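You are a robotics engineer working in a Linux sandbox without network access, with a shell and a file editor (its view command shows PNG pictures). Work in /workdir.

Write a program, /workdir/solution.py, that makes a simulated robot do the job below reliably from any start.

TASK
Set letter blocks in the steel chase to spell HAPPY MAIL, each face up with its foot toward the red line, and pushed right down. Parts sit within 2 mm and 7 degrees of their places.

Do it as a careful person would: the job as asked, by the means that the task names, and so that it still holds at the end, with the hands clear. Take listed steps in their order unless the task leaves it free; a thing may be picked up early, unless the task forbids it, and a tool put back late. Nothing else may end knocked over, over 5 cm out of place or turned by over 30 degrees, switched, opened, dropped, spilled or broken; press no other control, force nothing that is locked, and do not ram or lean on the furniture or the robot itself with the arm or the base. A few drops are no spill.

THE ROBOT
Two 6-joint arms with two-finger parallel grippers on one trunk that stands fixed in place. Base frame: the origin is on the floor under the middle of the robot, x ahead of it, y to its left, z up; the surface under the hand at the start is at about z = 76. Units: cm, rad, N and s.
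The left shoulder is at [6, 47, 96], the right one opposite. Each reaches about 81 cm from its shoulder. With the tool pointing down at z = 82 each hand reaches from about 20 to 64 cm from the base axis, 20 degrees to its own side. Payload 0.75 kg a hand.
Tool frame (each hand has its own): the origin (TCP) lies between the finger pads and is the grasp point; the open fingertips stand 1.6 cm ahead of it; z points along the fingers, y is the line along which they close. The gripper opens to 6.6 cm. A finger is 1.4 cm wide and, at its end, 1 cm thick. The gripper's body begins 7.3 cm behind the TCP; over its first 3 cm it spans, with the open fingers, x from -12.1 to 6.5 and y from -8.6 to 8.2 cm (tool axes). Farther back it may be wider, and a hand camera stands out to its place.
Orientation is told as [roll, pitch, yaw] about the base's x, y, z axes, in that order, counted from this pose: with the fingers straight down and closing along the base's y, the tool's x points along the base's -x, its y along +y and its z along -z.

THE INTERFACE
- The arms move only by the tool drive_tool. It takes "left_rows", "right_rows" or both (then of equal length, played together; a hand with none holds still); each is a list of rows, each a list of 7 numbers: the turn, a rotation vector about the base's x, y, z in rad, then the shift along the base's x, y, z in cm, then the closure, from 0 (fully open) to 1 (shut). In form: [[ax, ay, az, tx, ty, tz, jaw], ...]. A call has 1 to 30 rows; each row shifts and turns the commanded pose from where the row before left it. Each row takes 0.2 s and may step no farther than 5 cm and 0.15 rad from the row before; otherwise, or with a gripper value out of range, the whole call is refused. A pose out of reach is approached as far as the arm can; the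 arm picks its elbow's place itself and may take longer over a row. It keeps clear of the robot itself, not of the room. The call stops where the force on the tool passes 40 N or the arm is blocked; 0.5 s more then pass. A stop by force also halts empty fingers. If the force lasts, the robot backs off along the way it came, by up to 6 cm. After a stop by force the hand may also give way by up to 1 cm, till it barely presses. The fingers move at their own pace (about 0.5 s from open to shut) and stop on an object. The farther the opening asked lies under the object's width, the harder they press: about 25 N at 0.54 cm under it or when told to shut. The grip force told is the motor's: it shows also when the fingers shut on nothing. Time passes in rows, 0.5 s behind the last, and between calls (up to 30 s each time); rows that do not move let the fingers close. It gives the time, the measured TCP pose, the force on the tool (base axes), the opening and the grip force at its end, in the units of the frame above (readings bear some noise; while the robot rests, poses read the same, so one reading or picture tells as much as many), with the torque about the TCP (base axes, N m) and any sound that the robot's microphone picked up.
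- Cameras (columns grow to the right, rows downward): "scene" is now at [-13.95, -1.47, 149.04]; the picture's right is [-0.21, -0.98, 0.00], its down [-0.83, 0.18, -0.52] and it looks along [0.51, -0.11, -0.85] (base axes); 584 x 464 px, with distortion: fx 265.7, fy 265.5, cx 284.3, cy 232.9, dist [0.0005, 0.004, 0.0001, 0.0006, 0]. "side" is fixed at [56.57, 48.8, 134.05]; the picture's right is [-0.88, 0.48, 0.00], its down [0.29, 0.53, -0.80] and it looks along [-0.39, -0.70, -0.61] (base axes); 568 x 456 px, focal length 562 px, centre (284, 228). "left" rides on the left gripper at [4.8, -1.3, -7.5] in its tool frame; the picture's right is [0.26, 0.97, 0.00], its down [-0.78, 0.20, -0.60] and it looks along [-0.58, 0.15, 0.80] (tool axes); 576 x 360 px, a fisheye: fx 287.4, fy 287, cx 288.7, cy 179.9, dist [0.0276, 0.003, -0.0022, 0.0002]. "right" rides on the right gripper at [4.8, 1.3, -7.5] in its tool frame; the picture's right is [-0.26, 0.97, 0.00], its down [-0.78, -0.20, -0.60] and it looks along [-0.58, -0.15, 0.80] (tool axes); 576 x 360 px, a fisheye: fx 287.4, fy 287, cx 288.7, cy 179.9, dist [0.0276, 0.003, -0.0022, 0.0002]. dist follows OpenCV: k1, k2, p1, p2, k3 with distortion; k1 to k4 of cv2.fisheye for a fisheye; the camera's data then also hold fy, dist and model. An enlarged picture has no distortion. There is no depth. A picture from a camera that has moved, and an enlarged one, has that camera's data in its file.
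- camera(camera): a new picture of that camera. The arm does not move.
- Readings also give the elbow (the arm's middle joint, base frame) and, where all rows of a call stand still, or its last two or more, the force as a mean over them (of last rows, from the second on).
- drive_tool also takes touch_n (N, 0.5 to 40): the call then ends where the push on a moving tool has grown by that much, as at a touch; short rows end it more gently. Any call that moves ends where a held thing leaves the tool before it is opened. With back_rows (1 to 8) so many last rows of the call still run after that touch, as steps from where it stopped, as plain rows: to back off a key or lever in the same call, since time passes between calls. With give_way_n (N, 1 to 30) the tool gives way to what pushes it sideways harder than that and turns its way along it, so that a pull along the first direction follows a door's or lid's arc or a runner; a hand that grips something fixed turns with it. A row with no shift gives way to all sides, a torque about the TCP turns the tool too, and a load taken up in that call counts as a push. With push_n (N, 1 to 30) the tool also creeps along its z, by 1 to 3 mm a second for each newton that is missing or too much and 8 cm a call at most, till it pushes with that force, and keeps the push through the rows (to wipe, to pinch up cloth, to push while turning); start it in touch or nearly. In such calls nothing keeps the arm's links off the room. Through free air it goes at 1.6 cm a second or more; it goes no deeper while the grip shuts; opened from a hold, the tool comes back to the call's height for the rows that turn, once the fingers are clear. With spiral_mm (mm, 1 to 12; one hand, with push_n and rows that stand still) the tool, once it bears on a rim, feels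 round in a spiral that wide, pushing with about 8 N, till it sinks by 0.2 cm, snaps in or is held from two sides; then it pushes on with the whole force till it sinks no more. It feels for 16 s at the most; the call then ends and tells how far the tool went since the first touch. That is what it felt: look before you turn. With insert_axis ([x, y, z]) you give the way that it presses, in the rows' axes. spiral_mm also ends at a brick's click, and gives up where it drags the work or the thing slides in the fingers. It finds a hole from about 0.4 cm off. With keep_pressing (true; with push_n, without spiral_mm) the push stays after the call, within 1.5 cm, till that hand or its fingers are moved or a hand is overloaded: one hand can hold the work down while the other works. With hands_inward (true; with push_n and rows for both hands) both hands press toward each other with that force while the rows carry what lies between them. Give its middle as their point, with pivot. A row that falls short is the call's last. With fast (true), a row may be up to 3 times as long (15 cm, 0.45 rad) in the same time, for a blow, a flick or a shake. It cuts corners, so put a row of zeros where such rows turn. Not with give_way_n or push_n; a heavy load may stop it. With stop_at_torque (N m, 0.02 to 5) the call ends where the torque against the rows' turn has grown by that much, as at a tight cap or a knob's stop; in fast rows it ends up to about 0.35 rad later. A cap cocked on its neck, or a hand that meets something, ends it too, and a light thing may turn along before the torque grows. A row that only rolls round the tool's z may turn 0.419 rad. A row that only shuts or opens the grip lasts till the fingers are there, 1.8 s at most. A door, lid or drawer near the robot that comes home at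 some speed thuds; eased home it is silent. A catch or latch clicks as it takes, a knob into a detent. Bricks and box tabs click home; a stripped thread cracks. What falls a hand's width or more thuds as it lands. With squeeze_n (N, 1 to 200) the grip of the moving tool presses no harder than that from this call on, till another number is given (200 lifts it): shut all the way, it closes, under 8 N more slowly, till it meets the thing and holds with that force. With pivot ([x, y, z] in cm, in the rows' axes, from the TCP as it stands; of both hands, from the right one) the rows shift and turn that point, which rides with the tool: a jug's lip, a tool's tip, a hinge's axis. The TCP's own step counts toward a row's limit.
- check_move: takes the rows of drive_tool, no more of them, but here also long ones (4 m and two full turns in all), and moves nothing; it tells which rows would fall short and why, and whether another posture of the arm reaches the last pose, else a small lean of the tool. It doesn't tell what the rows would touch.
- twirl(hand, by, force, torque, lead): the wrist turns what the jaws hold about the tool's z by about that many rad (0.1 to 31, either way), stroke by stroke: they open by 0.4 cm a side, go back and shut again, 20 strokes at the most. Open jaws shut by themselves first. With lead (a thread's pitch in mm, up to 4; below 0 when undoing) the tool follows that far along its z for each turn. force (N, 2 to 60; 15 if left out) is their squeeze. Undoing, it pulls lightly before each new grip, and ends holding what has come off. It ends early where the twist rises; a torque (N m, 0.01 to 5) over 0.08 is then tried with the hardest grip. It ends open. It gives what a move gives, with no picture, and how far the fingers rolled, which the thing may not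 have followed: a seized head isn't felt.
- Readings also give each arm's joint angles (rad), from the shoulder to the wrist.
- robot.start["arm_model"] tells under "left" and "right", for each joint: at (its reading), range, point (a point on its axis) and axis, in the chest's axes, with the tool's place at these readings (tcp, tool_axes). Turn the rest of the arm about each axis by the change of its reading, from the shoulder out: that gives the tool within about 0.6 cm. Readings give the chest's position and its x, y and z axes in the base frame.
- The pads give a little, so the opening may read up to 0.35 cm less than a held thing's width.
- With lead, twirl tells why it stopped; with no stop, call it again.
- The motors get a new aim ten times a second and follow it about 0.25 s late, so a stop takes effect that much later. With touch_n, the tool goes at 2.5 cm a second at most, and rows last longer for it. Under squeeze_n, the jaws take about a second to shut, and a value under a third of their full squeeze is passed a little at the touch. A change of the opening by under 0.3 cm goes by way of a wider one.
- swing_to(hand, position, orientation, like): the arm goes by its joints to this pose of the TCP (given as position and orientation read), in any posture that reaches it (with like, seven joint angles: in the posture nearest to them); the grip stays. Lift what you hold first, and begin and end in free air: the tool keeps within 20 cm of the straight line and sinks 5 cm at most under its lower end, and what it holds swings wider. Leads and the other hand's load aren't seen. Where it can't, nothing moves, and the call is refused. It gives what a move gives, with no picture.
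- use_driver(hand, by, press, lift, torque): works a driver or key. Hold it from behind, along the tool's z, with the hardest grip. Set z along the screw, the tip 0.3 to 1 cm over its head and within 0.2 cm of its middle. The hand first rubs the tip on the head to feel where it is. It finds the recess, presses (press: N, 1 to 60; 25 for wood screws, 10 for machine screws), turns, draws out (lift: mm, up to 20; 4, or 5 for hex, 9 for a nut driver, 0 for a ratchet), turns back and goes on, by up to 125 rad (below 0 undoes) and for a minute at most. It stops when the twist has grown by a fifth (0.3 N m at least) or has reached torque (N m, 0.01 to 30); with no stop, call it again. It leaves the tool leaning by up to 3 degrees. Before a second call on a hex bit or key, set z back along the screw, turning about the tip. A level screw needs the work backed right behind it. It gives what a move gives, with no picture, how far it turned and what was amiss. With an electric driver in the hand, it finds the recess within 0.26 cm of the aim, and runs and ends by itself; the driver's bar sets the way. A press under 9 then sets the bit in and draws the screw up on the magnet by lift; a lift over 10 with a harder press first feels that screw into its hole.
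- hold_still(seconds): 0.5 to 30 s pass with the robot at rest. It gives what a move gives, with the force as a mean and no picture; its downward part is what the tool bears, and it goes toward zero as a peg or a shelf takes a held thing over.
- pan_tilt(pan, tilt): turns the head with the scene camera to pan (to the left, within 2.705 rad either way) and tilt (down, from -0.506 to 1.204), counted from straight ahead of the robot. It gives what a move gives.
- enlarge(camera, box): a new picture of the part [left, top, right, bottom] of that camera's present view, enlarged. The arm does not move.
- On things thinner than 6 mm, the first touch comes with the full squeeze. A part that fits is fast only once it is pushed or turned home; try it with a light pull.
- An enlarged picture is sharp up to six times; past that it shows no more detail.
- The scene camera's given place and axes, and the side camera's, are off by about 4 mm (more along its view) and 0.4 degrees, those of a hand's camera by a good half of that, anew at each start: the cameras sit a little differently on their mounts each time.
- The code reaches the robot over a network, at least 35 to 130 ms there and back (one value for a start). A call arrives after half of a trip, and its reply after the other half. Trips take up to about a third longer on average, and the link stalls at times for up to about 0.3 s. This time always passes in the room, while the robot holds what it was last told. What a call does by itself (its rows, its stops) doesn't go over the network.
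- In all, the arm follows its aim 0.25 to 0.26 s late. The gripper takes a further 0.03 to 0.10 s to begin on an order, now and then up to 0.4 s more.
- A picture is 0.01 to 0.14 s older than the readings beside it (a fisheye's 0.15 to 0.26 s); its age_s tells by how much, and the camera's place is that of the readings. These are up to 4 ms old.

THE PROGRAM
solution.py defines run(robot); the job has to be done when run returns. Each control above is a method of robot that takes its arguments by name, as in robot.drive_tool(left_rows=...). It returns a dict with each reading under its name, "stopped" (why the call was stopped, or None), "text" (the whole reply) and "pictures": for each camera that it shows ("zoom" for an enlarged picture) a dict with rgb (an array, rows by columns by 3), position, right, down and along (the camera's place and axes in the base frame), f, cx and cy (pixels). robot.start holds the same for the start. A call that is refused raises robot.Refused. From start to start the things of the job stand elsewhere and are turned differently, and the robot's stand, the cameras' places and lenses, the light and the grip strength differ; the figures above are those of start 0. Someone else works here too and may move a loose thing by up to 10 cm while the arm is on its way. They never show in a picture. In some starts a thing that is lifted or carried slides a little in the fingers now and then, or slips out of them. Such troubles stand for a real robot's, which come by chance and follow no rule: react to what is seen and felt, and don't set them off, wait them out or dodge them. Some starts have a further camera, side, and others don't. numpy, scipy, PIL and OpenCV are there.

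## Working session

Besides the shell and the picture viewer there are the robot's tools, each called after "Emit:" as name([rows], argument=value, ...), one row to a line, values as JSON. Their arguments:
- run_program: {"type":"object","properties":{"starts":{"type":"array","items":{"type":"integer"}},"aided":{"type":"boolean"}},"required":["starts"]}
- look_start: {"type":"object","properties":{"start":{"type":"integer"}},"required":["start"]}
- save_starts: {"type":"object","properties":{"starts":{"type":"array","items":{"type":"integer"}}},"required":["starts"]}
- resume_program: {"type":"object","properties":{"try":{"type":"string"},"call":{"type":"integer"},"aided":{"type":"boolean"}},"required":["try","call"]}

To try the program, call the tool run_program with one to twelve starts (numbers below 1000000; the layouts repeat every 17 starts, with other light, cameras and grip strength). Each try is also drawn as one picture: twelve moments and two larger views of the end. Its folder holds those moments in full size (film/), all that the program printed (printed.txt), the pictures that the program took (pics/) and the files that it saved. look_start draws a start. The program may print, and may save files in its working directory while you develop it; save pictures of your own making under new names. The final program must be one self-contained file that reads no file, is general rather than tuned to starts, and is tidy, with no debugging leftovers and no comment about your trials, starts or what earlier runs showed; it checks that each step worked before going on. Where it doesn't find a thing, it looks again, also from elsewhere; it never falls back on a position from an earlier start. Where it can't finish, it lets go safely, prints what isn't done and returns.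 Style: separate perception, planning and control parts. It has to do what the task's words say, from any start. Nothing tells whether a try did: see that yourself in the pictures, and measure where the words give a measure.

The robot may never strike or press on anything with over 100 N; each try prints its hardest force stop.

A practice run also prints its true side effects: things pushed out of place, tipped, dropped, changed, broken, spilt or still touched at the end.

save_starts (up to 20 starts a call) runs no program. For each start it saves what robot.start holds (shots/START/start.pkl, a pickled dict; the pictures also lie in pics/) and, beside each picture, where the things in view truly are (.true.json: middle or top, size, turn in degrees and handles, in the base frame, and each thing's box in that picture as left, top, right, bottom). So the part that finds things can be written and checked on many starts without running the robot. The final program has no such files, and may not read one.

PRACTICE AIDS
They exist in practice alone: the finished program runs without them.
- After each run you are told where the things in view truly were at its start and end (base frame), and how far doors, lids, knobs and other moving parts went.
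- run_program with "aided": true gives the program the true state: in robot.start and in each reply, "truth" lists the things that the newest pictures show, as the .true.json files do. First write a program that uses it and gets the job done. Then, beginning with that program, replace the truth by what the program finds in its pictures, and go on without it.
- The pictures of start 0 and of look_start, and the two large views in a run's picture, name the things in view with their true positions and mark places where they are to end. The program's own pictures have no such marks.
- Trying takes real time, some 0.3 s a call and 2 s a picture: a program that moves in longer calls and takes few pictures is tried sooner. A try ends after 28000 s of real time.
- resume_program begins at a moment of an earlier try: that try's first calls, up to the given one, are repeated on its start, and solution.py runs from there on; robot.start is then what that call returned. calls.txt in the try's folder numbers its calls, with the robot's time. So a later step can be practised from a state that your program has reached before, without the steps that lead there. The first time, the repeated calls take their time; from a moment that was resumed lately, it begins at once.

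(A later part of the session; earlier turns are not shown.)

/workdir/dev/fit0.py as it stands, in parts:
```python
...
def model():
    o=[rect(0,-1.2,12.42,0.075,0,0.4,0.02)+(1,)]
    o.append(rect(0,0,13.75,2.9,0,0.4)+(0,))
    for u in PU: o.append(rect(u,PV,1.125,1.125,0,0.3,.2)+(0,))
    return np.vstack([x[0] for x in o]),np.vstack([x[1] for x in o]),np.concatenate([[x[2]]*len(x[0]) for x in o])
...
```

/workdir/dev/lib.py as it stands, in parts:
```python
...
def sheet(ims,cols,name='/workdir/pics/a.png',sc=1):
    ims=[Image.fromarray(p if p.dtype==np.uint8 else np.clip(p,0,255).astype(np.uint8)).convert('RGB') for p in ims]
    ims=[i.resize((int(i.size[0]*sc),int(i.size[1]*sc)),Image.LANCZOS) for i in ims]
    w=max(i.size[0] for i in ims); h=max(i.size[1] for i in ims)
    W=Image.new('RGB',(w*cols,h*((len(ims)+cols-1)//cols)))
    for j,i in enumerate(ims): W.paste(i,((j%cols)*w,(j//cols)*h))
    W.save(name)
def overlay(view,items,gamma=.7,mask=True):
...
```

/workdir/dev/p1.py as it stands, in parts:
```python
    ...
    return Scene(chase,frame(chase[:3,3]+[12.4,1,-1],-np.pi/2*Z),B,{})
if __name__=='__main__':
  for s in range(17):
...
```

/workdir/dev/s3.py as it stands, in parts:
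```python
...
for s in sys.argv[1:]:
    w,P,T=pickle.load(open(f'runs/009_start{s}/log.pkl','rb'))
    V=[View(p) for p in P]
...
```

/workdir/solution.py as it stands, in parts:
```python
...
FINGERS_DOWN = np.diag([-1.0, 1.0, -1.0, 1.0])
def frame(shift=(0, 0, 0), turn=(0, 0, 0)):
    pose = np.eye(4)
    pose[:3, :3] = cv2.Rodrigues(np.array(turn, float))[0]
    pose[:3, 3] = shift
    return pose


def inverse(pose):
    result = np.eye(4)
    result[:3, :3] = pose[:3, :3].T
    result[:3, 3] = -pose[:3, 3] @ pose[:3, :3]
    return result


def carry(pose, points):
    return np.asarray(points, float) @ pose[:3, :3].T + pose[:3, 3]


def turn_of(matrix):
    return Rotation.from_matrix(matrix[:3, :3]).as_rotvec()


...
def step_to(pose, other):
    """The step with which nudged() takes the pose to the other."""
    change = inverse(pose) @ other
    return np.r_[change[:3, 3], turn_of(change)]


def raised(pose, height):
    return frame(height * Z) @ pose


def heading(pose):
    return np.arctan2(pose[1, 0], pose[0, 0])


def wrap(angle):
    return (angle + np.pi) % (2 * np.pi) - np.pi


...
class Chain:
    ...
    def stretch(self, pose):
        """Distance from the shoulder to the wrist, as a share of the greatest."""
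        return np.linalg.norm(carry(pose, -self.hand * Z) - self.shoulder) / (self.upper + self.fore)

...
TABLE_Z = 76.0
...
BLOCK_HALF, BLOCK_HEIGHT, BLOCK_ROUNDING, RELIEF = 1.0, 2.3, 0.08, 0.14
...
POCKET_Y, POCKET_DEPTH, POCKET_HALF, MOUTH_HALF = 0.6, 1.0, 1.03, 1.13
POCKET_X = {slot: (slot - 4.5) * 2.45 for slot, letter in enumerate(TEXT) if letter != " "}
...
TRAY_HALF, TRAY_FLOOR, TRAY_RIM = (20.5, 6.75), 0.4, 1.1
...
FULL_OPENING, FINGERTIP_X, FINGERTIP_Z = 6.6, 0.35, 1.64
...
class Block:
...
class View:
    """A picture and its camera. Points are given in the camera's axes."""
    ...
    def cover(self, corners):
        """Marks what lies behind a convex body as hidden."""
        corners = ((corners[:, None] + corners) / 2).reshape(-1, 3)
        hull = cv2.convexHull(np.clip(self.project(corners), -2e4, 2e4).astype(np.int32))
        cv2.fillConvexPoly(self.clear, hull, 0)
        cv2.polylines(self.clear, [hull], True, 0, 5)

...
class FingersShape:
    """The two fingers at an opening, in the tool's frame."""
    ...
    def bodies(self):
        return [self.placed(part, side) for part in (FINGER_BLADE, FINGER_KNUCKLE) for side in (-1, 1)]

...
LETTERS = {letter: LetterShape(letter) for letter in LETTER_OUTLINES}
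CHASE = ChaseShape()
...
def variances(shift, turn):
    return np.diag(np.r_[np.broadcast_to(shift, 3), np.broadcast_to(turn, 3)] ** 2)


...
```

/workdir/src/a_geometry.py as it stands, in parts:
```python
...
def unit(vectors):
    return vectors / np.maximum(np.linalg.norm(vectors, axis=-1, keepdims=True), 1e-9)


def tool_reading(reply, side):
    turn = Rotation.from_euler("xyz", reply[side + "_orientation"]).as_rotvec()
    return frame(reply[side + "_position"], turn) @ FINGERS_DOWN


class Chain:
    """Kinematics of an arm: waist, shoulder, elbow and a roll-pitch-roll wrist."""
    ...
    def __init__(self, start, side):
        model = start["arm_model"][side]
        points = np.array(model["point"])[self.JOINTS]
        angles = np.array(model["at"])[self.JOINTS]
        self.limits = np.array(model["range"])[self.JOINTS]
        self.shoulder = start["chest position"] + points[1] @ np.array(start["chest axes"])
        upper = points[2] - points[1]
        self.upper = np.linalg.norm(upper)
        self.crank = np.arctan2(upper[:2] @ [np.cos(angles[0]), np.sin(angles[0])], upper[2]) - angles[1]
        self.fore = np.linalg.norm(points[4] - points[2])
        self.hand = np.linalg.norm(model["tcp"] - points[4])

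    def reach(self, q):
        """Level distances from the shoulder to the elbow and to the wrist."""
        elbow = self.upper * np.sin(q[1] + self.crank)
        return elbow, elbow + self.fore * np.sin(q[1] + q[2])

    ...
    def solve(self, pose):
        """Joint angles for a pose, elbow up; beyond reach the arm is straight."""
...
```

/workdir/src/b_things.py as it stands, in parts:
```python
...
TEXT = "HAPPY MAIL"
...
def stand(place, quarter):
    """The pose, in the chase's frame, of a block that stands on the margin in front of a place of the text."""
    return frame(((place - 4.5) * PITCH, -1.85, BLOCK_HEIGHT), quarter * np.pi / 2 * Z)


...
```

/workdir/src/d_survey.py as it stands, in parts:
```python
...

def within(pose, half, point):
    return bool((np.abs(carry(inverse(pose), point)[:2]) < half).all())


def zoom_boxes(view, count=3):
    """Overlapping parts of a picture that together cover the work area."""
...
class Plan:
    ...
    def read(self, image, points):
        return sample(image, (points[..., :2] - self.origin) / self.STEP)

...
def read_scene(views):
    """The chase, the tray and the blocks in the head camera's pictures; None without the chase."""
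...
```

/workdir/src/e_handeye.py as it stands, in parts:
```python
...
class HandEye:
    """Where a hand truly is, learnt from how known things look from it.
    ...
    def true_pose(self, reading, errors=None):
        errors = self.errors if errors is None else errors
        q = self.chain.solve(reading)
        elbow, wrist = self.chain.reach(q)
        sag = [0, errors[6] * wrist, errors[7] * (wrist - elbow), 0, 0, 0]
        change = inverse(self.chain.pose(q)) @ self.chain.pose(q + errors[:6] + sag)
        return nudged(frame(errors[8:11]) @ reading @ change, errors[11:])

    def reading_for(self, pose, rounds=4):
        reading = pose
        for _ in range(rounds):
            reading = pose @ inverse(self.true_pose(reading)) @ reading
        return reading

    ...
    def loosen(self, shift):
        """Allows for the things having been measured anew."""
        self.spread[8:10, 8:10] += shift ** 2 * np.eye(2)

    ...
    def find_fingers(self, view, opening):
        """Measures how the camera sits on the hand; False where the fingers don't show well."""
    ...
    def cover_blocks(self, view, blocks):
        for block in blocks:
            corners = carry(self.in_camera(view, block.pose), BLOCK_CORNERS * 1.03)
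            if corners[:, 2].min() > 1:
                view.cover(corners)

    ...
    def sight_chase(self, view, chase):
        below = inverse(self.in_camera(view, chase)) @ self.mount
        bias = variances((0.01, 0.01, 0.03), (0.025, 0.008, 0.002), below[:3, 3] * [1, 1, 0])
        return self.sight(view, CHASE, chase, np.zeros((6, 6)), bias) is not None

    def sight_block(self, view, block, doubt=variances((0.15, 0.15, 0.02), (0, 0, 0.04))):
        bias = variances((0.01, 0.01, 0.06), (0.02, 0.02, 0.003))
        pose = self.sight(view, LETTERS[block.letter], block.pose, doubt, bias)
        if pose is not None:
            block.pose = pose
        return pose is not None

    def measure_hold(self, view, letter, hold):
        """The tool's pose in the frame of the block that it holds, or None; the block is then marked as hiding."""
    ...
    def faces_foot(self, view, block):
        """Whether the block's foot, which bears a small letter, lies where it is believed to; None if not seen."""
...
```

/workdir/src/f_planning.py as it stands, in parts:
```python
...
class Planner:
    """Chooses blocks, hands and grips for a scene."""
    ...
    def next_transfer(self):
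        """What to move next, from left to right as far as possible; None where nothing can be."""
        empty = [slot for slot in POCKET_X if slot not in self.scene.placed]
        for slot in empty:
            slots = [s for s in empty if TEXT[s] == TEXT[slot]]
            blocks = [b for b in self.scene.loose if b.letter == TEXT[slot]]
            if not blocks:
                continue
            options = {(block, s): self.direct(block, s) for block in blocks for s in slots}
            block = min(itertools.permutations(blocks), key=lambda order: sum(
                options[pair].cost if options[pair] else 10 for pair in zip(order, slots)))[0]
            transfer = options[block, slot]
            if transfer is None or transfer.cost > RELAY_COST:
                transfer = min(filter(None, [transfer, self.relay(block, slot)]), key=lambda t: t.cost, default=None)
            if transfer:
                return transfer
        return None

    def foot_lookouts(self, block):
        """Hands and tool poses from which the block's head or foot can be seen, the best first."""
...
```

```bash
cd /workdir && python3 - <<'E'
s=open('src/a_geometry.py').read()
s=s.replace("""        self.crank = np.arctan2(upper[:2] @ [np.cos(angles[0]), np.sin(angles[0])], upper[2]) - angles[1]
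""","""        self.crank = np.arctan2(upper[:2] @ unit((points[4] - points[1])[:2]), upper[2]) - angles[1]
        self.mirror = np.sign(model["axis"][0][2])
""")
s=s.replace('''    def reach(self, q):''','''    def as_told(self, q):
        """The joint angles as the robot counts them."""
        return np.insert(q * [self.mirror, 1, 1, self.mirror, 1, self.mirror], 2, 0)

    def reach(self, q):''')
open('src/a_geometry.py','w').write(s)
s=open('src/f_planning.py').read()
s=s.replace("""            slots = [s for s in empty if TEXT[s] == TEXT[slot]]
""","""            slots = [slot] + [s for s in empty if TEXT[s] == TEXT[slot] and s != slot]
""")
open('src/f_planning.py','w').write(s)
E
cat > dev/p2.py <<'E'
exec(open('/workdir/dev/lib.py').read())
for s in range(0,17,4):
    st=pickle.load(open(f'shots/{s}/start.pkl','rb'))
    for k in ('left','right'):
        c=Chain(st,k); print(s,k,'%.3f'%c.crank,c.as_told(c.solve(tool_reading(st,k)))-st[k+'_joint angles'])
print(np.array(st['arm_model']['left']['axis']),np.array(st['arm_model']['right']['axis']))
E
python3 dev/p2.py; python3 dev/p1.py
```

```text
0 left 0.196 [ 0.    -0.     0.     0.    -0.    -0.001  0.001]
0 right 0.196 [-0.    -0.     0.    -0.    -0.001 -0.002  0.001]
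4 left 0.196 [-0.     0.001  0.    -0.001 -0.     0.001  0.002]
4 right 0.196 [-0.     0.     0.     0.001 -0.001  0.001 -0.001]
8 left 0.196 [ 0.001 -0.     0.    -0.    -0.001 -0.001  0.003]
8 right 0.196 [ 0.001  0.001  0.    -0.    -0.001  0.001  0.002]
12 left 0.196 [-0.    -0.001  0.    -0.    -0.     0.    -0.   ]
12 right 0.196 [ 0.    -0.002  0.     0.     0.    -0.     0.   ]
16 left 0.196 [ 0.001  0.     0.    -0.001 -0.001 -0.    -0.   ]
16 right 0.196 [-0.001 -0.     0.    -0.001  0.    -0.001  0.001]
[[ 0.     0.    -1.   ]
 [ 0.798  0.603  0.   ]
 [ 0.     0.     0.   ]
 [ 0.798  0.603  0.   ]
 [-0.601  0.795  0.082]
 [ 0.798  0.603  0.   ]
 [ 0.009 -0.012  1.   ]] [[ 0.     0.     1.   ]
 [-0.574  0.819  0.   ]
 [ 0.     0.     0.   ]
 [-0.574  0.819  0.   ]
 [ 0.813  0.571 -0.114]
 [-0.574  0.819 -0.001]
 [-0.008 -0.007 -1.   ]]
0 14 9 3s Hr0/7/0.2 Al2/0/0.0 Pr2/7/0.2 Pr2/0/0.0 Yr2/0/0.0 Mr0/0/0.0 Ar2/0/0.0 Ir2/-22/3.3 L*l0/0/3.5 Lr2/0/0.0
1 14 9 5s Hr0/22/1.8 Al2/0/0.2 Pl2/14/0.9 Pr2/0/0.1 Yr2/-7/0.3 Mr0/0/0.0 Ar2/0/0.0 I*l3/14/4.3 Ir2/0/0.0 L*l2/0/3.5 Lr2/0/0.0
2 14 9 4s Hr0/22/1.8 Al2/0/0.0 Pl2/14/1.8 Pr2/0/0.1 Yr2/-7/0.3 Mr0/0/0.0 Ar2/0/0.0 I*l3/14/4.3 Ir2/0/0.0 L*l2/0/3.5 Lr2/0/0.0
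3 14 9 5s Hr0/22/1.8 Al2/0/0.1 Pl2/14/0.9 Pr2/0/0.1 Yr2/-7/0.3 Mr2/0/0.0 Ar2/0/0.0 I*l1/-14/4.2 Ir2/0/0.0 L*l2/0/3.5 Lr2/0/0.0
4 13 9 5s Hr0/0/0.0 Al2/0/0.0 Pr2/0/0.0 Pr2/0/0.0 Yr2/0/0.0 Mr2/0/0.0 Ar2/0/0.0 I*l2/14/4.2 Ir2/0/0.0 L*l0/0/3.5 Lr2/0/0.0
5 14 9 3s Hl2/14/1.0 Al2/0/0.0 Pl2/0/0.0 P*r1/7/4.2 Pl2/0/0.0 Yl2/7/0.3 Mr0/0/0.0 Ar2/0/0.1 Il2/14/1.4 Ll2/22/2.2
6 13 9 2s Hr0/0/0.4n Al2/-7/1.2n Pr2/7/0.2 Pr2/0/0.0 Yr2/0/0.0 Mr0/0/0.0 Ar2/0/0.0 I*l3/14/5.4 Ir2/0/0.0 Lr2/-22/3.1
7 14 9 5s Hr0/22/1.8 Al2/0/0.2 Pr2/-14/0.7 Pr2/0/0.1 Yr2/7/0.4 Mr0/0/0.0 Ar2/0/0.0 I*l3/14/4.3 Ir2/0/0.0 L*l2/0/3.5 Lr2/0/0.0
8 14 9 1s Hl2/14/1.0 Al2/0/0.0 Pl2/0/0.0 Pr2/-7/0.2 Yl2/0/0.1 Mr0/0/0.0 Ar2/0/0.0 Il2/14/1.1n Ll2/14/1.3
9 13 9 5s Hr0/14/1.7 Al2/0/0.0 Pl2/7/0.7 Pr2/0/0.1 Yr2/-7/0.3 Mr0/0/0.0 Ar2/0/0.0 I*l0/7/3.9 Ir2/0/0.0 L*l2/0/3.5 Lr2/0/0.0
10 14 9 5s Hr0/22/1.8 Al2/0/0.1 Pl2/14/1.3n Pr2/0/0.1 Yr2/7/0.7 Mr0/0/0.0 Ar2/0/0.0 I*l3/14/4.3 Ir2/0/0.0 L*l2/0/3.5 Lr2/0/0.0
11 14 9 1s Hl2/14/1.1 Al2/0/0.0 Pl2/0/0.0 Pr2/-7/0.2 Yl2/7/0.2 Mr0/0/0.0 Ar2/0/0.0 Il2/7/0.8 Ll2/14/1.3
12 14 9 5s Hr0/22/1.9 Al2/0/0.0 Pl2/7/0.6 Pr2/0/0.1 Yr2/-7/0.5 Mr0/0/0.0 Ar2/0/0.0 I*l2/7/4.0 Ir2/0/0.0 L*l2/0/3.5 Lr2/0/0.0
13 14 9 3s Hr0/0/0.0 Al2/0/0.0 Pr2/7/0.3 Pr2/0/0.0 Yr2/0/0.0 Mr0/0/0.0 Ar2/0/0.0 Ir2/-22/2.4 L*l0/0/3.5 Lr2/0/0.0
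14 14 9 3s Hr0/0/0.0 Al2/0/0.1 Pr2/0/0.0 Pr2/0/0.4n Yr2/0/0.0 Mr2/0/0.0 Ar2/0/0.0 Ir2/-22/2.1 L*l0/0/3.5 Lr2/0/0.0
15 14 9 1s Hr0/0/0.0 Al2/7/0.3 Pr2/0/0.0 Pr2/0/0.0 Yr2/0/0.0 Mr0/0/0.0 Ar2/0/0.0 Ir2/22/2.0 Lr2/22/2.3
16 no chase
```

```bash
cd /workdir && cat > src/g_control.py <<'E'


# ======================================================================
# Control: one arm
# ======================================================================

class Setback(Exception):
    """A step did not work as meant."""


class Arm:
    """Moves a hand to true poses, making up for the friction and the sag of its joints."""

    # How far a joint's aim has to lie from it while it moves back or forth; the shoulder's lag grows with the reach.
    BACK_LAG = np.array([-2.5, -2.0, -15.0, -4.5, -4.0, -2.5]) / 1000
    FORTH_LAG = np.array([2.5, -2.0, 1.0, 4.5, 4.0, 2.5]) / 1000
    BACK_LAG_PER_CM = np.array([0, -0.85, 0, 0, 0, 0]) / 1000
    LEAST_MOVE = np.array([0.4, 0.5, 0.8, 1.5, 1.5, 3.0]) / 1000
    LENS_BOX = [170, 0, 410, 200]

    def __init__(self, robot, side):
        self.robot, self.side = robot, side
        self.chain = Chain(robot.start, side)
        self.eye = HandEye(self.chain, robot.start, side)
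        self.rest = frame((32, 45 * np.sign(self.chain.shoulder[1]), 104)) @ FINGERS_DOWN
        self.trim = np.zeros((2, 6))
        self.aim, self.jaw = None, 0.0
        self.note(robot.start)

    def note(self, reply):
        self.reading, self.opening = tool_reading(reply, self.side), reply[self.side + "_opening"]
        return reply

    @property
    def pose(self):
        return self.eye.true_pose(self.reading)

    def swing(self, reading):
        """Goes through free air to a pose as read, which also makes the aim known."""
        angles = Rotation.from_matrix((reading @ FINGERS_DOWN)[:3, :3]).as_euler("xyz")
        reply = self.note(self.robot.swing_to(hand=self.side, position=reading[:3, 3].tolist(),
                                              orientation=angles.tolist(),
                                              like=self.chain.as_told(self.chain.solve(reading)).tolist()))
        self.aim = None if reply["stopped"] else reading

    def play(self, steps):
        """Plays turn-and-shift steps of any length."""
        rows = []
        for step in steps:
            parts = int(max(np.linalg.norm(step[:3]) / 0.145, np.linalg.norm(step[3:]) / 4.8)) + 1
            rows += [[*(np.array(step) / parts).tolist(), self.jaw]] * parts
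        for first in range(0, len(rows), 30):
            reply = self.note(self.robot.drive_tool(**{self.side + "_rows": rows[first:first + 30]}))
            if reply["stopped"]:
                self.aim = None
                raise Setback(f"the {self.side} hand was stopped: {reply['stopped']}")

    def lag(self, q, ways):
        """The lead that joints need to move back (-1) or forth (1), or to stay where they are (0)."""
        back = self.BACK_LAG + self.BACK_LAG_PER_CM * self.chain.reach(q)[1] + self.trim[0]
        forth = self.FORTH_LAG + self.trim[1]
        return (forth + back) / 2 + ways * (forth - back) / 2

    def drive(self, goal, pace=2.5, free=True):
        """Goes straight to a pose as read, about pace cm a row; in free air it learns from what it misses."""
        start, end = self.chain.solve(self.reading), self.chain.solve(goal)
        shift = goal[:3, 3] - self.reading[:3, 3]
        count = int(max(np.linalg.norm(shift) / pace, np.abs(end - start).max() / 0.11)) + 1
        path = [start]
        for share in (1 - np.cos(np.linspace(0, np.pi, count + 1)[1:])) / 2:
            reading = self.chain.pose(start + share * (end - start))
            reading[:3, 3] = self.reading[:3, 3] + share * shift
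            path.append(self.chain.solve(reading))
        ways = np.sign(np.diff(path, axis=0)) * (np.ptp(path, axis=0) > self.LEAST_MOVE)
        aims = [self.aim] + [self.chain.pose(q + self.lag(q, way)) for q, way in zip(path[1:], ways)]
        self.aim = aims[-1]
        self.play([np.r_[turn_of(new @ inverse(old)), (new - old)[:3, 3]] for old, new in zip(aims, aims[1:])])
        if free:
            missed = np.clip(end - self.chain.solve(self.reading), -0.006, 0.006)
            self.trim += 0.35 * missed * [ways[-1] < 0, ways[-1] > 0]

    def go(self, pose, pace=2.5, free=True):
        goal = self.eye.reading_for(pose)
        if self.chain.stretch(goal) > 0.992:
            raise Setback(f"a pose is out of the {self.side} hand's reach")
        self.drive(goal, pace, free)

    def settle(self, pose, tolerance):
        """Corrects the hand until it is over the pose to within the tolerance; gives the level distance left."""
        for _ in range(8):
            now = self.pose
            off = pose[:3, 3] - now[:3, 3]
            turned = np.linalg.norm(step_to(now, pose)[3:]) > 0.012
            if np.linalg.norm(off[:2]) < tolerance and abs(off[2]) < 0.12 and not turned:
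                break
            goal = (pose if turned else now).copy()
            goal[:3, 3] = pose[:3, 3] - off[2] * Z * (abs(off[2]) < 0.08)
            self.go(goal)
        return np.linalg.norm((pose - self.pose)[:2, 3])

    def rise(self, height):
        """Goes straight up until the tool is at least at that height."""
        if self.aim is None:
            self.play([[0, 0, 0, 0, 0, 1.2]] * 4)
            self.swing(raised(self.reading, 1.0))
        if self.aim is None:
            raise Setback(f"the {self.side} hand is not free")
        if self.pose[2, 3] < height - 0.3:
            self.go(raised(self.pose, height - self.pose[2, 3]), pace=1.2)

    def travel(self, pose, height):
        """Goes to a pose by a way on which the tool stays at least at that height."""
        self.rise(height)
        self.go(raised(pose, max(0, height - pose[2, 3])))
        if pose[2, 3] < height:
            self.go(pose, pace=1.0)

    def park(self):
        if np.linalg.norm((self.reading - self.rest)[:3, 3]) > 3 or self.aim is None:
            if self.reading[2, 3] < 92:
                self.rise(94)
            self.swing(self.rest)

    def set_opening(self, opening):
        self.jaw = 1 - opening / FULL_OPENING
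        self.play([np.zeros(6)] * 2)

    def holds_block(self):
        return self.jaw == 1 and 1.55 < self.opening < 2.25

    def look(self, enlarged=True):
        """What the hand's camera sees, with the fingers marked as hiding."""
        if enlarged:
            view = View(self.note(self.robot.enlarge(camera=self.side, box=self.LENS_BOX))["pictures"]["zoom"])
        else:
            view = View(self.note(self.robot.camera(camera=self.side))["pictures"][self.side])
        for body in FingersShape(max(self.opening, 2 * BLOCK_HALF * self.holds_block())).bodies():
            view.cover(carry(self.eye.mount, body))
        return view
E
cat > src/h_job.py <<'E'


# ======================================================================
# Control: the job
# ======================================================================

TRAVEL_Z = TABLE_Z + TRAY_FLOOR + BLOCK_HEIGHT + 4.5
MOST_ROUNDS, MOST_TRANSFERS = 14, 40


class Job:
    def __init__(self, robot):
        self.robot = robot
        self.arms = {side: Arm(robot, side) for side in ("left", "right")}
        self.eyes = {side: arm.eye for side, arm in self.arms.items()}
        self.calibrated = set()
        self.scene = None
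        self.transfers = 0

    def missing(self):
        placed = self.scene.placed if self.scene else {}
        return [slot for slot in POCKET_X if slot not in placed or not self.sits_right(slot)]

    def sits_right(self, slot):
        block = self.scene.placed[slot]
        return block.letter == TEXT[slot] and abs(wrap(heading(block.pose) - heading(self.scene.chase))) < 0.3

    def run(self):
        for _ in range(MOST_ROUNDS):
            try:
                self.survey()
                if not self.missing():
                    return
                self.work()
            except (Setback, self.robot.Refused) as setback:
                print("Looking again:", setback)

    def survey(self):
        """Clears the view and reads the table anew."""
        for arm in self.arms.values():
            arm.park()
        self.robot.pan_tilt(pan=0, tilt=0.98)
        wide = View(self.robot.camera(camera="scene")["pictures"]["scene"])
        scene = read_scene([View(self.robot.enlarge(camera="scene", box=box)["pictures"]["zoom"])
                            for box in zoom_boxes(wide)])
        if scene is None:
            raise Setback("the chase was not found")
        if self.scene:
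            scene.recall(self.scene)
        for eye in self.eyes.values():
            eye.loosen(0.1)
        self.scene = scene

    def work(self):
        while self.missing() and self.transfers < MOST_TRANSFERS:
            transfer = Planner(self.scene, self.eyes).next_transfer()
            if transfer is None:
                raise Setback("no block can be taken to its pocket")
            if not transfer.block.foot_known:
                self.find_foot(transfer.block)
            elif transfer.side not in self.calibrated:
                self.take_up(transfer.side)
            else:
                self.transfers += 1
                self.carry_out(transfer)

    def take_up(self, side):
        """The arm, with the other one out of its way and its errors known."""
        for other, arm in self.arms.items():
            if other != side:
                arm.park()
        if side not in self.calibrated:
            self.calibrate(self.arms[side])
            self.calibrated.add(side)
        return self.arms[side]

    def calibrate(self, arm):
        """Finds the fingers in the hand's camera, and then the hand from two looks at the chase."""
        start = self.robot.start
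        if not arm.eye.find_fingers(View(start["pictures"][arm.side]), start[arm.side + "_opening"]):
            raise Setback(f"the {arm.side} fingers were not found")
        toward = np.sign(arm.chain.shoulder[1] - self.scene.chase[1, 3])
        spot = self.scene.chase[:3, 3] + [0, 4 * toward, 0]
        spot[1] = toward * max(toward * spot[1], 0)
        arm.set_opening(FULL_OPENING)
        for height, yaw, enlarged in ((11, 0, False), (8, -0.6 * toward, False), (7, -1.2 * toward, True)):
            arm.travel(frame(spot + height * Z, yaw * Z) @ FINGERS_DOWN, TRAVEL_Z)
            self.find_chase(arm, arm.look(enlarged))

    def find_chase(self, arm, view, held=None):
        blocks = self.scene.loose + list(self.scene.placed.values())
        arm.eye.cover_blocks(view, [block for block in blocks if block is not held])
        if not arm.eye.sight_chase(view, self.scene.chase):
            raise Setback("the chase is not where it was")

    def find_foot(self, block):
        """Looks at a side of a block whose letter reads the same upside down."""
        for side, pose in Planner(self.scene, self.eyes).foot_lookouts(block)[:4]:
            arm = self.take_up(side)
            arm.travel(pose, TRAVEL_Z)
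            arm.set_opening(FULL_OPENING)
            view = arm.look(enlarged=True)
            if not arm.eye.sight_block(view, block):
                raise Setback(f"{block.letter} is not where it was")
            as_believed = arm.eye.faces_foot(view, block)
            if as_believed is not None:
                block.pose = block.pose @ frame(turn=np.pi * (not as_believed) * Z)
                block.foot_known = True
                return
        raise Setback(f"the foot of {block.letter} was not seen")

    def carry_out(self, transfer):
        arm, block = self.take_up(transfer.side), transfer.block
        try:
            self.pick(arm, block, transfer.grip)
            self.place(arm, transfer)
        except (Setback, self.robot.Refused):
            self.let_go(arm, block, transfer.grip)
            raise
        block.pose = transfer.goal
        if transfer.slot is not None:
            self.scene.loose.remove(block)
            self.scene.placed[transfer.slot] = block
        self.check_placed(arm, transfer)

    def pick(self, arm, block, grip):
        arm.travel(raised(block.pose @ grip.hold, 3.2), TRAVEL_Z)
        arm.set_opening(grip.opening)
        for _ in range(3):
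            if not arm.eye.sight_block(arm.look(), block):
                raise Setback(f"{block.letter} is not where it was")
            hover = raised(block.pose @ grip.hold, 3.2)
            if np.linalg.norm((hover - arm.pose)[:3, 3]) < 0.5:
                break
            arm.go(hover)
        arm.go(raised(block.pose @ grip.hold, 1.6), pace=0.8)
        arm.settle(raised(block.pose @ grip.hold, 1.6), 0.07)
        arm.go(block.pose @ grip.hold, pace=0.5, free=False)
        if (arm.pose - block.pose @ grip.hold)[2, 3] > 0.3:
            raise Setback(f"the fingers did not get down beside {block.letter}")
        arm.set_opening(0)
        if not arm.holds_block():
            raise Setback(f"{block.letter} is not between the fingers")

    def place(self, arm, transfer):
        block, goal, hold = transfer.block, transfer.goal, transfer.grip.hold
        sunk = 0 if transfer.slot is None else POCKET_DEPTH
        arm.travel(raised(goal, sunk + 2.0) @ hold, TRAVEL_Z + 0.3)
        for _ in range(4):
            hold = self.check_hold(arm, block, hold)
            arm.go(raised(goal, sunk + 0.5) @ hold, pace=0.6)
            arm.settle(raised(goal, sunk + 0.5) @ hold, 0.1)
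            hold = self.check_hold(arm, block, hold)
            arm.settle(raised(goal, sunk + 0.3) @ hold, 0.035)
            arm.go(raised(goal, -0.6 * sunk - 0.1) @ hold, pace=0.3, free=False)
            if (arm.pose @ inverse(hold) - goal)[2, 3] < 0.3:
                arm.go(arm.pose, free=False)
                arm.set_opening(transfer.grip.opening)
                return
            arm.go(raised(goal, sunk + 1.5) @ hold, pace=0.6)
        raise Setback(f"{block.letter} did not go down")

    def check_hold(self, arm, block, hold):
        """Measures the held block and the chase in one picture; gives the tool's pose in the block's frame."""
        view = arm.look()
        hold = arm.eye.measure_hold(view, block.letter, hold) if arm.holds_block() else None
        if hold is None:
            raise Setback(f"{block.letter} is not in the fingers as it was")
        self.find_chase(arm, view, block)
        return hold

    def check_placed(self, arm, transfer):
        arm.go(raised(arm.pose, 2.5), pace=0.6)
        view = arm.look()
        seen = Block(transfer.block.letter, transfer.goal)
        if not arm.eye.sight_block(view, seen, variances((0.03, 0.03, 0.3), 0.02)):
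            raise Setback(f"{seen.letter} is not where it was put")

    def let_go(self, arm, block, grip):
        """Frees the hand, putting a block that it still holds back where it came from."""
        if arm.holds_block():
            arm.travel(raised(block.pose @ grip.hold, 0.8), TRAVEL_Z + 0.3)
            arm.go(block.pose @ grip.hold, pace=0.4, free=False)
        arm.set_opening(grip.opening)
        arm.rise(TRAVEL_Z)


def run(robot):
    job = Job(robot)
    job.run()
    for arm in job.arms.values():
        arm.park()
    missing = job.missing()
    print("Not set: " + ", ".join(f"{TEXT[slot]} in place {slot + 1}" for slot in missing) if missing else "Done.")
E
python3 - <<'E'
s=open('/workdir/src/d_survey.py').read()
s=s.replace('''

def within(pose''','''
    def recall(self, earlier):
        """Takes over from an earlier scene which way round the blocks that haven't moved stand."""
        known = [block for block in earlier.loose + list(earlier.placed.values()) if block.foot_known]
        for block, old in itertools.product(self.loose + list(self.placed.values()), known):
            turn = wrap(heading(block.pose) - heading(old.pose))
            if (not block.foot_known and block.letter == old.letter and abs(np.sin(turn)) < 0.3
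                    and within(old.pose, (0.6, 0.6), block.pose[:3, 3])):
                block.pose = block.pose @ frame(turn=np.pi * (abs(turn) > 2) * Z)
                block.foot_known = True


def within(pose''')
open('/workdir/src/d_survey.py','w').write(s)
E
cat > dev/wrap.py <<'E'


# ---- development wrapper ----
_run = run
def run(robot):
    import pickle, time, traceback
    np.set_printoptions(precision=2, suppress=True, linewidth=220)
    calls = []; out = open('diag.txt', 'w')
    def say(*a): print('[%d]' % len(calls), *a, file=out, flush=True)
    def strip(r):
        r = dict(r); r['pictures'] = {k: {a: b for a, b in p.items() if a != 'rgb'} for k, p in r.get('pictures', {}).items()}; return r
    class Proxy:
        Refused = robot.Refused; start = robot.start
        def __getattr__(self, name):
            def call(**kw):
                r = getattr(robot, name)(**kw); calls.append((name, kw, strip(r)))
                if r.get('stopped'): say('STOP', r['stopped'], r['text'][:200])
                return r
            return call
    exec(HOOKS, globals(), {'say': say})
    try: _run(Proxy())
    except Exception: traceback.print_exc(); say(traceback.format_exc())
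    finally: pickle.dump((strip(robot.start), calls), open('log.pkl', 'wb'))
E
cat > dev/hooks.py <<'E'
def install(say):
    G=globals()
    def hook(cls,name,after=None,before=None):
        f=getattr(cls,name) if cls else G[name]
        def g(*a,**k):
            b=before(*a,**k) if before else None
            r=f(*a,**k)
            if after: after(r,b,*a,**k)
            return r
        if cls: setattr(cls,name,g)
        else: G[name]=g
    mm=lambda s:np.r_[s[:3]*10,np.degrees(s[3:])]
    last={}
    hook(None,'search',lambda r,b,*a,**k:last.update(match=r[1]))
    def fitted(r,b,view,shape,prior,spread,*a):
        n=[k for k,v in LETTERS.items() if v is shape] or [type(shape).__name__[:5]]
        say('   fit',n[0],'match %.2f sup %.2f'%(last['match'],r.support),'d',mm(step_to(prior,r.pose)),'sd',mm(np.sqrt(np.diag(spread))))
        G.setdefault('FITS',[]).append((view,shape,prior,r))
    hook(None,'fit',fitted)
    hook(Job,'carry_out',before=lambda j,t:say('TRANSFER',t.block.letter,t.side,t.grip,t.slot,'%.1f'%t.cost,t.block.pose[:3,3]))
    hook(Job,'survey',lambda r,b,j:say('SURVEY chase',j.scene.chase[:3,3],'placed',{s:b.letter for s,b in j.scene.placed.items()},'loose',''.join(b.letter for b in j.scene.loose)))
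    hook(Job,'calibrate',lambda r,b,j,a:say('CALIB',a.side,a.eye.errors*np.r_[[57.3]*6,1e3,1e3,[1]*6,[57.3]*3]))
    hook(HandEye,'faces_foot',lambda r,b,*a:say('  foot as believed',r))
    hook(HandEye,'measure_hold',lambda r,b,e,v,l,h:r is not None and say('  hold change',mm(step_to(inverse(h),inverse(r)))))
    hook(HandEye,'sight',lambda r,b,e,v,s,p,*a:r is not None and s is not CHASE and say('  block moved',mm(step_to(p,r))))
    def went(r,b,a,pose,*x,**k):
        n=a.pose; say('    go',a.side[0],pose[:3,3],'off mm',(n-pose)[:3,3]*10,'deg',np.degrees(turn_of(n@inverse(pose))),'' if k.get('free',True) else 'CONTACT')
    hook(Arm,'go',went)
    hook(Arm,'settle',lambda r,b,*a:say('  settled %.2f mm'%(r*10),'trim',a[0].trim.ravel()*1e3))
    hook(Arm,'set_opening',lambda r,b,a,o:say('  opening',o,a.opening))
install(say)
E
cat > build.sh <<'E'
#!/bin/bash
cd /workdir
cat src/[a-z]_*.py > solution.py
if [ "$1" = dev ]; then
  python3 -c "print('HOOKS = ' + repr(open('dev/hooks.py').read()))" >> solution.py
  cat dev/wrap.py >> solution.py
fi
python3 -m py_compile solution.py && wc -l solution.py
E
chmod +x build.sh; ./build.sh dev
```

```text
1272 solution.py
```

Emit:
run_program(starts=[14], aided=true)

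```text
start 14: the program ran to its end; ended at 20 s after 10 calls; force stops 0; side effects: none; picture: runs/010_start14/film.png
truly, at the start (base frame, cm): letter h block middle [43.8, -7.5, 77.6], turned -150.0 degrees; letter a block middle [38.9, -19.9, 77.6], turned 174.0 degrees; letter p block middle [38.9, -3.4, 77.6], turned -3.0 degrees; letter p block middle [42.9, -18.2, 77.6], turned -169.0 degrees; letter y block middle [38.9, -9.0, 77.6], turned -101.0 degrees; letter m block middle [27.8, -27.8, 77.2], turned -143.0 degrees; letter a block middle [44.3, 7.0, 77.6], turned -82.0 degrees; letter i block middle [44.3, 1.8, 77.6], turned -90.0 degrees; letter l block middle [38.6, 9.4, 77.6], turned 102.0 degrees; letter e block middle [38.9, -14.2, 77.6], turned -78.0 degrees; letter r block middle [44.3, -14.6, 77.6], turned -100.0 degrees; letter t block middle [44.3, -25.1, 77.6], turned -81.0 degrees; type tray middle [41.6, -9.0, 76.5], turned -90.0 degrees; steel chase middle [29.2, -9.0, 76.7], turned -90.0 degrees; letter s block middle [44.3, -3.7, 77.6], turned -101.0 degrees; letter o block middle [38.9, 1.8, 77.6], turned -95.0 degrees
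truly, at the end (base frame, cm): letter h block middle [43.8, -7.5, 77.6], turned -150.0 degrees; letter a block middle [38.9, -19.9, 77.6], turned 174.0 degrees; letter p block middle [38.9, -3.4, 77.6], turned -3.0 degrees; letter p block middle [42.9, -18.2, 77.6], turned -169.0 degrees; letter y block middle [38.9, -9.0, 77.6], turned -101.0 degrees; letter m block middle [27.8, -27.8, 77.2], turned -143.0 degrees; letter a block middle [44.3, 7.0, 77.6], turned -82.0 degrees; letter i block middle [44.3, 1.8, 77.6], turned -90.0 degrees; letter l block middle [38.6, 9.4, 77.6], turned 102.0 degrees; steel chase middle [29.2, -9.0, 76.7], turned -90.0 degrees; letter e block middle [38.9, -14.2, 77.6], turned -78.0 degrees; type tray middle [41.6, -9.0, 76.5], turned -90.0 degrees; letter r block middle [44.3, -14.6, 77.6], turned -100.0 degrees; letter o block middle [38.9, 1.8, 77.6], turned -95.0 degrees; letter s block middle [44.3, -3.7, 77.6], turned -101.0 degrees; letter t block middle [44.3, -25.1, 77.6], turned -81.0 degrees
Traceback (most recent call last):
  File "solution.py", line 1270, in run
    try: _run(Proxy())
         ~~~~^^^^^^^^^
  File "solution.py", line 1244, in run
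    job.run()
    ~~~~~~~^^
  File "solution.py", line 1088, in run
    self.work()
    ~~~~~~~~~^^
  File "solution.py", line 1114, in work
    self.find_foot(transfer.block)
    ~~~~~~~~~~~~~~^^^^^^^^^^^^^^^^
  File "solution.py", line 1153, in find_foot
    arm = self.take_up(side)
  File "solution.py", line 1127, in take_up
    self.calibrate(self.arms[side])
    ~~~~~~~~~~~~~~^^^^^^^^^^^^^^^^^
  File "<string>", line 7, in g
  File "solution.py", line 1142, in calibrate
    self.find_chase(arm, arm.look(enlarged))
                         ~~~~~~~~^^^^^^^^^^
  File "solution.py", line 1051, in look
    view = View(self.note(self.robot.camera(camera=self.side))["pictures"][self.side])
                ~~~~~~~~~^^^^^^^^^^^^^^^^^^^^^^^^^^^^^^^^^^^^^
  File "solution.py", line 946, in note
    self.reading, self.opening = tool_reading(reply, self.side), reply[self.side + "_opening"]
                                 ~~~~~~~~~~~~^^^^^^^^^^^^^^^^^^
  File "solution.py", line 71, in tool_reading
    turn = Rotation.from_euler("xyz", reply[side + "_orientation"]).as_rotvec()
                                      ~~~~~^^^^^^^^^^^^^^^^^^^^^^^
KeyError: 'right_orientation'
```

```bash
cd /workdir && python3 - <<'E'
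s=open('src/g_control.py').read()
s=s.replace('self.note(self.robot.enlarge(camera=self.side, box=self.LENS_BOX))','self.robot.enlarge(camera=self.side, box=self.LENS_BOX)').replace('self.note(self.robot.camera(camera=self.side))','self.robot.camera(camera=self.side)')
open('src/g_control.py','w').write(s)
E
cat > dev/replay.py <<'E'
exec(open('/workdir/dev/lib.py').read())
class End(BaseException): pass
class Fake:
    class Refused(Exception): pass
    def __init__(s,d,upto=10**9):
        s.d=d; s.start,s.calls=pickle.load(open(d+'/log.pkl','rb')); s.i=0; s.upto=upto; s.fill(s.start,0)
    def fill(s,r,i):
        for k,p in r['pictures'].items(): p['rgb']=np.array(Image.open(f'{s.d}/pics/{i:03d}_{k}.png').convert('RGB'))
        return r
    def __getattr__(s,name):
        def call(**kw):
            if s.i>=min(len(s.calls),s.upto): raise End
            n,k,r=s.calls[s.i]; s.i+=1
            if n!=name: print('diverged at',s.i,n,name); raise End
            return s.fill(dict(r,pictures={a:dict(b) for a,b in r['pictures'].items()}),s.i)
        return call
def replay(d,upto=10**9,quiet=False):
    R=Fake(d,upto); np.set_printoptions(precision=2)
    exec(open('/workdir/dev/hooks.py').read(),globals(),{'say':lambda *a:quiet or print('[%d]'%R.i,*a)})
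    j=Job(R)
    try: j.run()
    except End: pass
    return j
def show_fits(F,cols=3,sc=1):
    ims=[];last=None
    for v,s,p,r in F:
        if v is last: items.append((s,r.pose)); ims[-1]=overlay(v,items)
        else: items=[(s,r.pose)]; ims.append(overlay(v,items))
        last=v
    sheet(ims,cols,sc=sc)
if __name__=='__main__':
    j=replay(sys.argv[1],int(sys.argv[2]) if len(sys.argv)>2 else 10**9,quiet=True); show_fits(FITS[-int(sys.argv[3]) if len(sys.argv)>3 else -9:])
E
./build.sh dev; python3 - <<'E'
import pickle
st,c=pickle.load(open('/workdir/runs/010_start14/log.pkl','rb'))
print([(n,list(r)) for n,k,r in c[-1:]]); print(c[-2][2]['text'][:900])
E
```

```text
1272 solution.py
[('camera', ['stopped', 'text', 'taken', 'truth', 'pictures'])]
time_s: 19.7
left_position: [32.01, 44.98, 103.38]
left_orientation: [0.0, 0.023, 0.002]
left_force: [3.8, -0.3, 0.5]
left_moment: [-0.04, 0.08, 0.06]
left_opening: 6.62
left_gripper_force: 0.0
left_joint angles: [0.075, -0.304, 0.0, 1.976, 0.002, 1.492, 0.077]
left_elbow: [2.47, 46.87, 126.4]
right_position: [29.22, -12.51, 88.48]
right_orientation: [-0.004, 0.002, -0.002]
right_force: [-5.2, -7.6, 1.1]
right_moment: [-0.21, 0.22, -0.01]
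right_opening: 6.62
right_gripper_force: 0.1
right_joint angles: [0.977, 0.323, 0.0, 1.738, 0.0, 1.086, 0.979]
right_elbow: [14.5, -34.45, 122.3]
right joints allow a turn about the tool's z of: [2.094, -4.014]
chest position: [0.01, -0.0, 95.99]
chest axes: [[1.0, 0.0, 0.0], [0.0, 1.0, 0.0], [0.0, 0.0, 1.0]]
head pan, tilt: [0.0, 0.981]
```

Emit:
run_program(starts=[14], aided=true)

```text
start 14: the program ran to its end; ended at 774 s after 455 calls; force stops 0; side effects: none; picture: runs/011_start14/film.png
truly, at the start (base frame, cm): letter h block middle [43.8, -7.5, 77.6], turned -150.0 degrees; letter a block middle [38.9, -19.9, 77.6], turned 174.0 degrees; letter p block middle [38.9, -3.4, 77.6], turned -3.0 degrees; letter p block middle [42.9, -18.2, 77.6], turned -169.0 degrees; letter y block middle [38.9, -9.0, 77.6], turned -101.0 degrees; letter m block middle [27.8, -27.8, 77.2], turned -143.0 degrees; letter a block middle [44.3, 7.0, 77.6], turned -82.0 degrees; letter i block middle [44.3, 1.8, 77.6], turned -90.0 degrees; letter l block middle [38.6, 9.4, 77.6], turned 102.0 degrees; letter e block middle [38.9, -14.2, 77.6], turned -78.0 degrees; letter r block middle [44.3, -14.6, 77.6], turned -100.0 degrees; letter t block middle [44.3, -25.1, 77.6], turned -81.0 degrees; type tray middle [41.6, -9.0, 76.5], turned -90.0 degrees; steel chase middle [29.2, -9.0, 76.7], turned -90.0 degrees; letter s block middle [44.3, -3.7, 77.6], turned -101.0 degrees; letter o block middle [38.9, 1.8, 77.6], turned -95.0 degrees
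truly, at the end (base frame, cm): letter h block middle [27.4, 1.8, 78.6], turned -89.0 degrees; letter a block middle [38.9, -19.9, 77.6], turned 174.0 degrees; letter p block middle [38.9, -3.4, 77.6], turned -3.0 degrees; letter p block middle [42.9, -18.2, 77.6], turned -169.0 degrees; letter y block middle [38.9, -9.0, 77.6], turned -101.0 degrees; letter m block middle [27.8, -27.8, 77.2], turned -143.0 degrees; letter a block middle [44.3, 7.0, 77.6], turned -82.0 degrees; letter i block middle [44.3, 1.8, 77.6], turned -90.0 degrees; letter l block middle [38.6, 9.4, 77.6], turned 102.0 degrees; letter t block middle [44.3, -25.1, 77.6], turned -81.0 degrees; black card strip middle [57.3, -37.5, 76.0]; patterned paper strip middle [59.8, -45.2, 76.1]; letter e block middle [38.9, -14.2, 77.6], turned -78.0 degrees; card scrap middle [54.5, -23.5, 76.0], turned -76.0 degrees; letter r block middle [44.3, -14.6, 77.6], turned -100.0 degrees
Looking again: H is not in the fingers as it was
Looking again: H is not in the fingers as it was
Looking again: H is not in the fingers as it was
Looking again: H is not in the fingers as it was
Looking again: H is not in the fingers as it was
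Looking again: H is not where it was
Looking again: H did not go down
Looking again: H is not in the fingers as it was
Looking again: H is not in the fingers as it was
Looking again: H is not in the fingers as it was
Looking again: H is not in the fingers as it was
Looking again: H is not in the fingers as it was
Looking again: H is not in the fingers as it was
Looking again: H is not in the fingers as it was
Not set: H in place 1, A in place 2, P in place 3, P in place 4, Y in place 5, M in place 7, A in place 8, I in place 9, L in place 10
```

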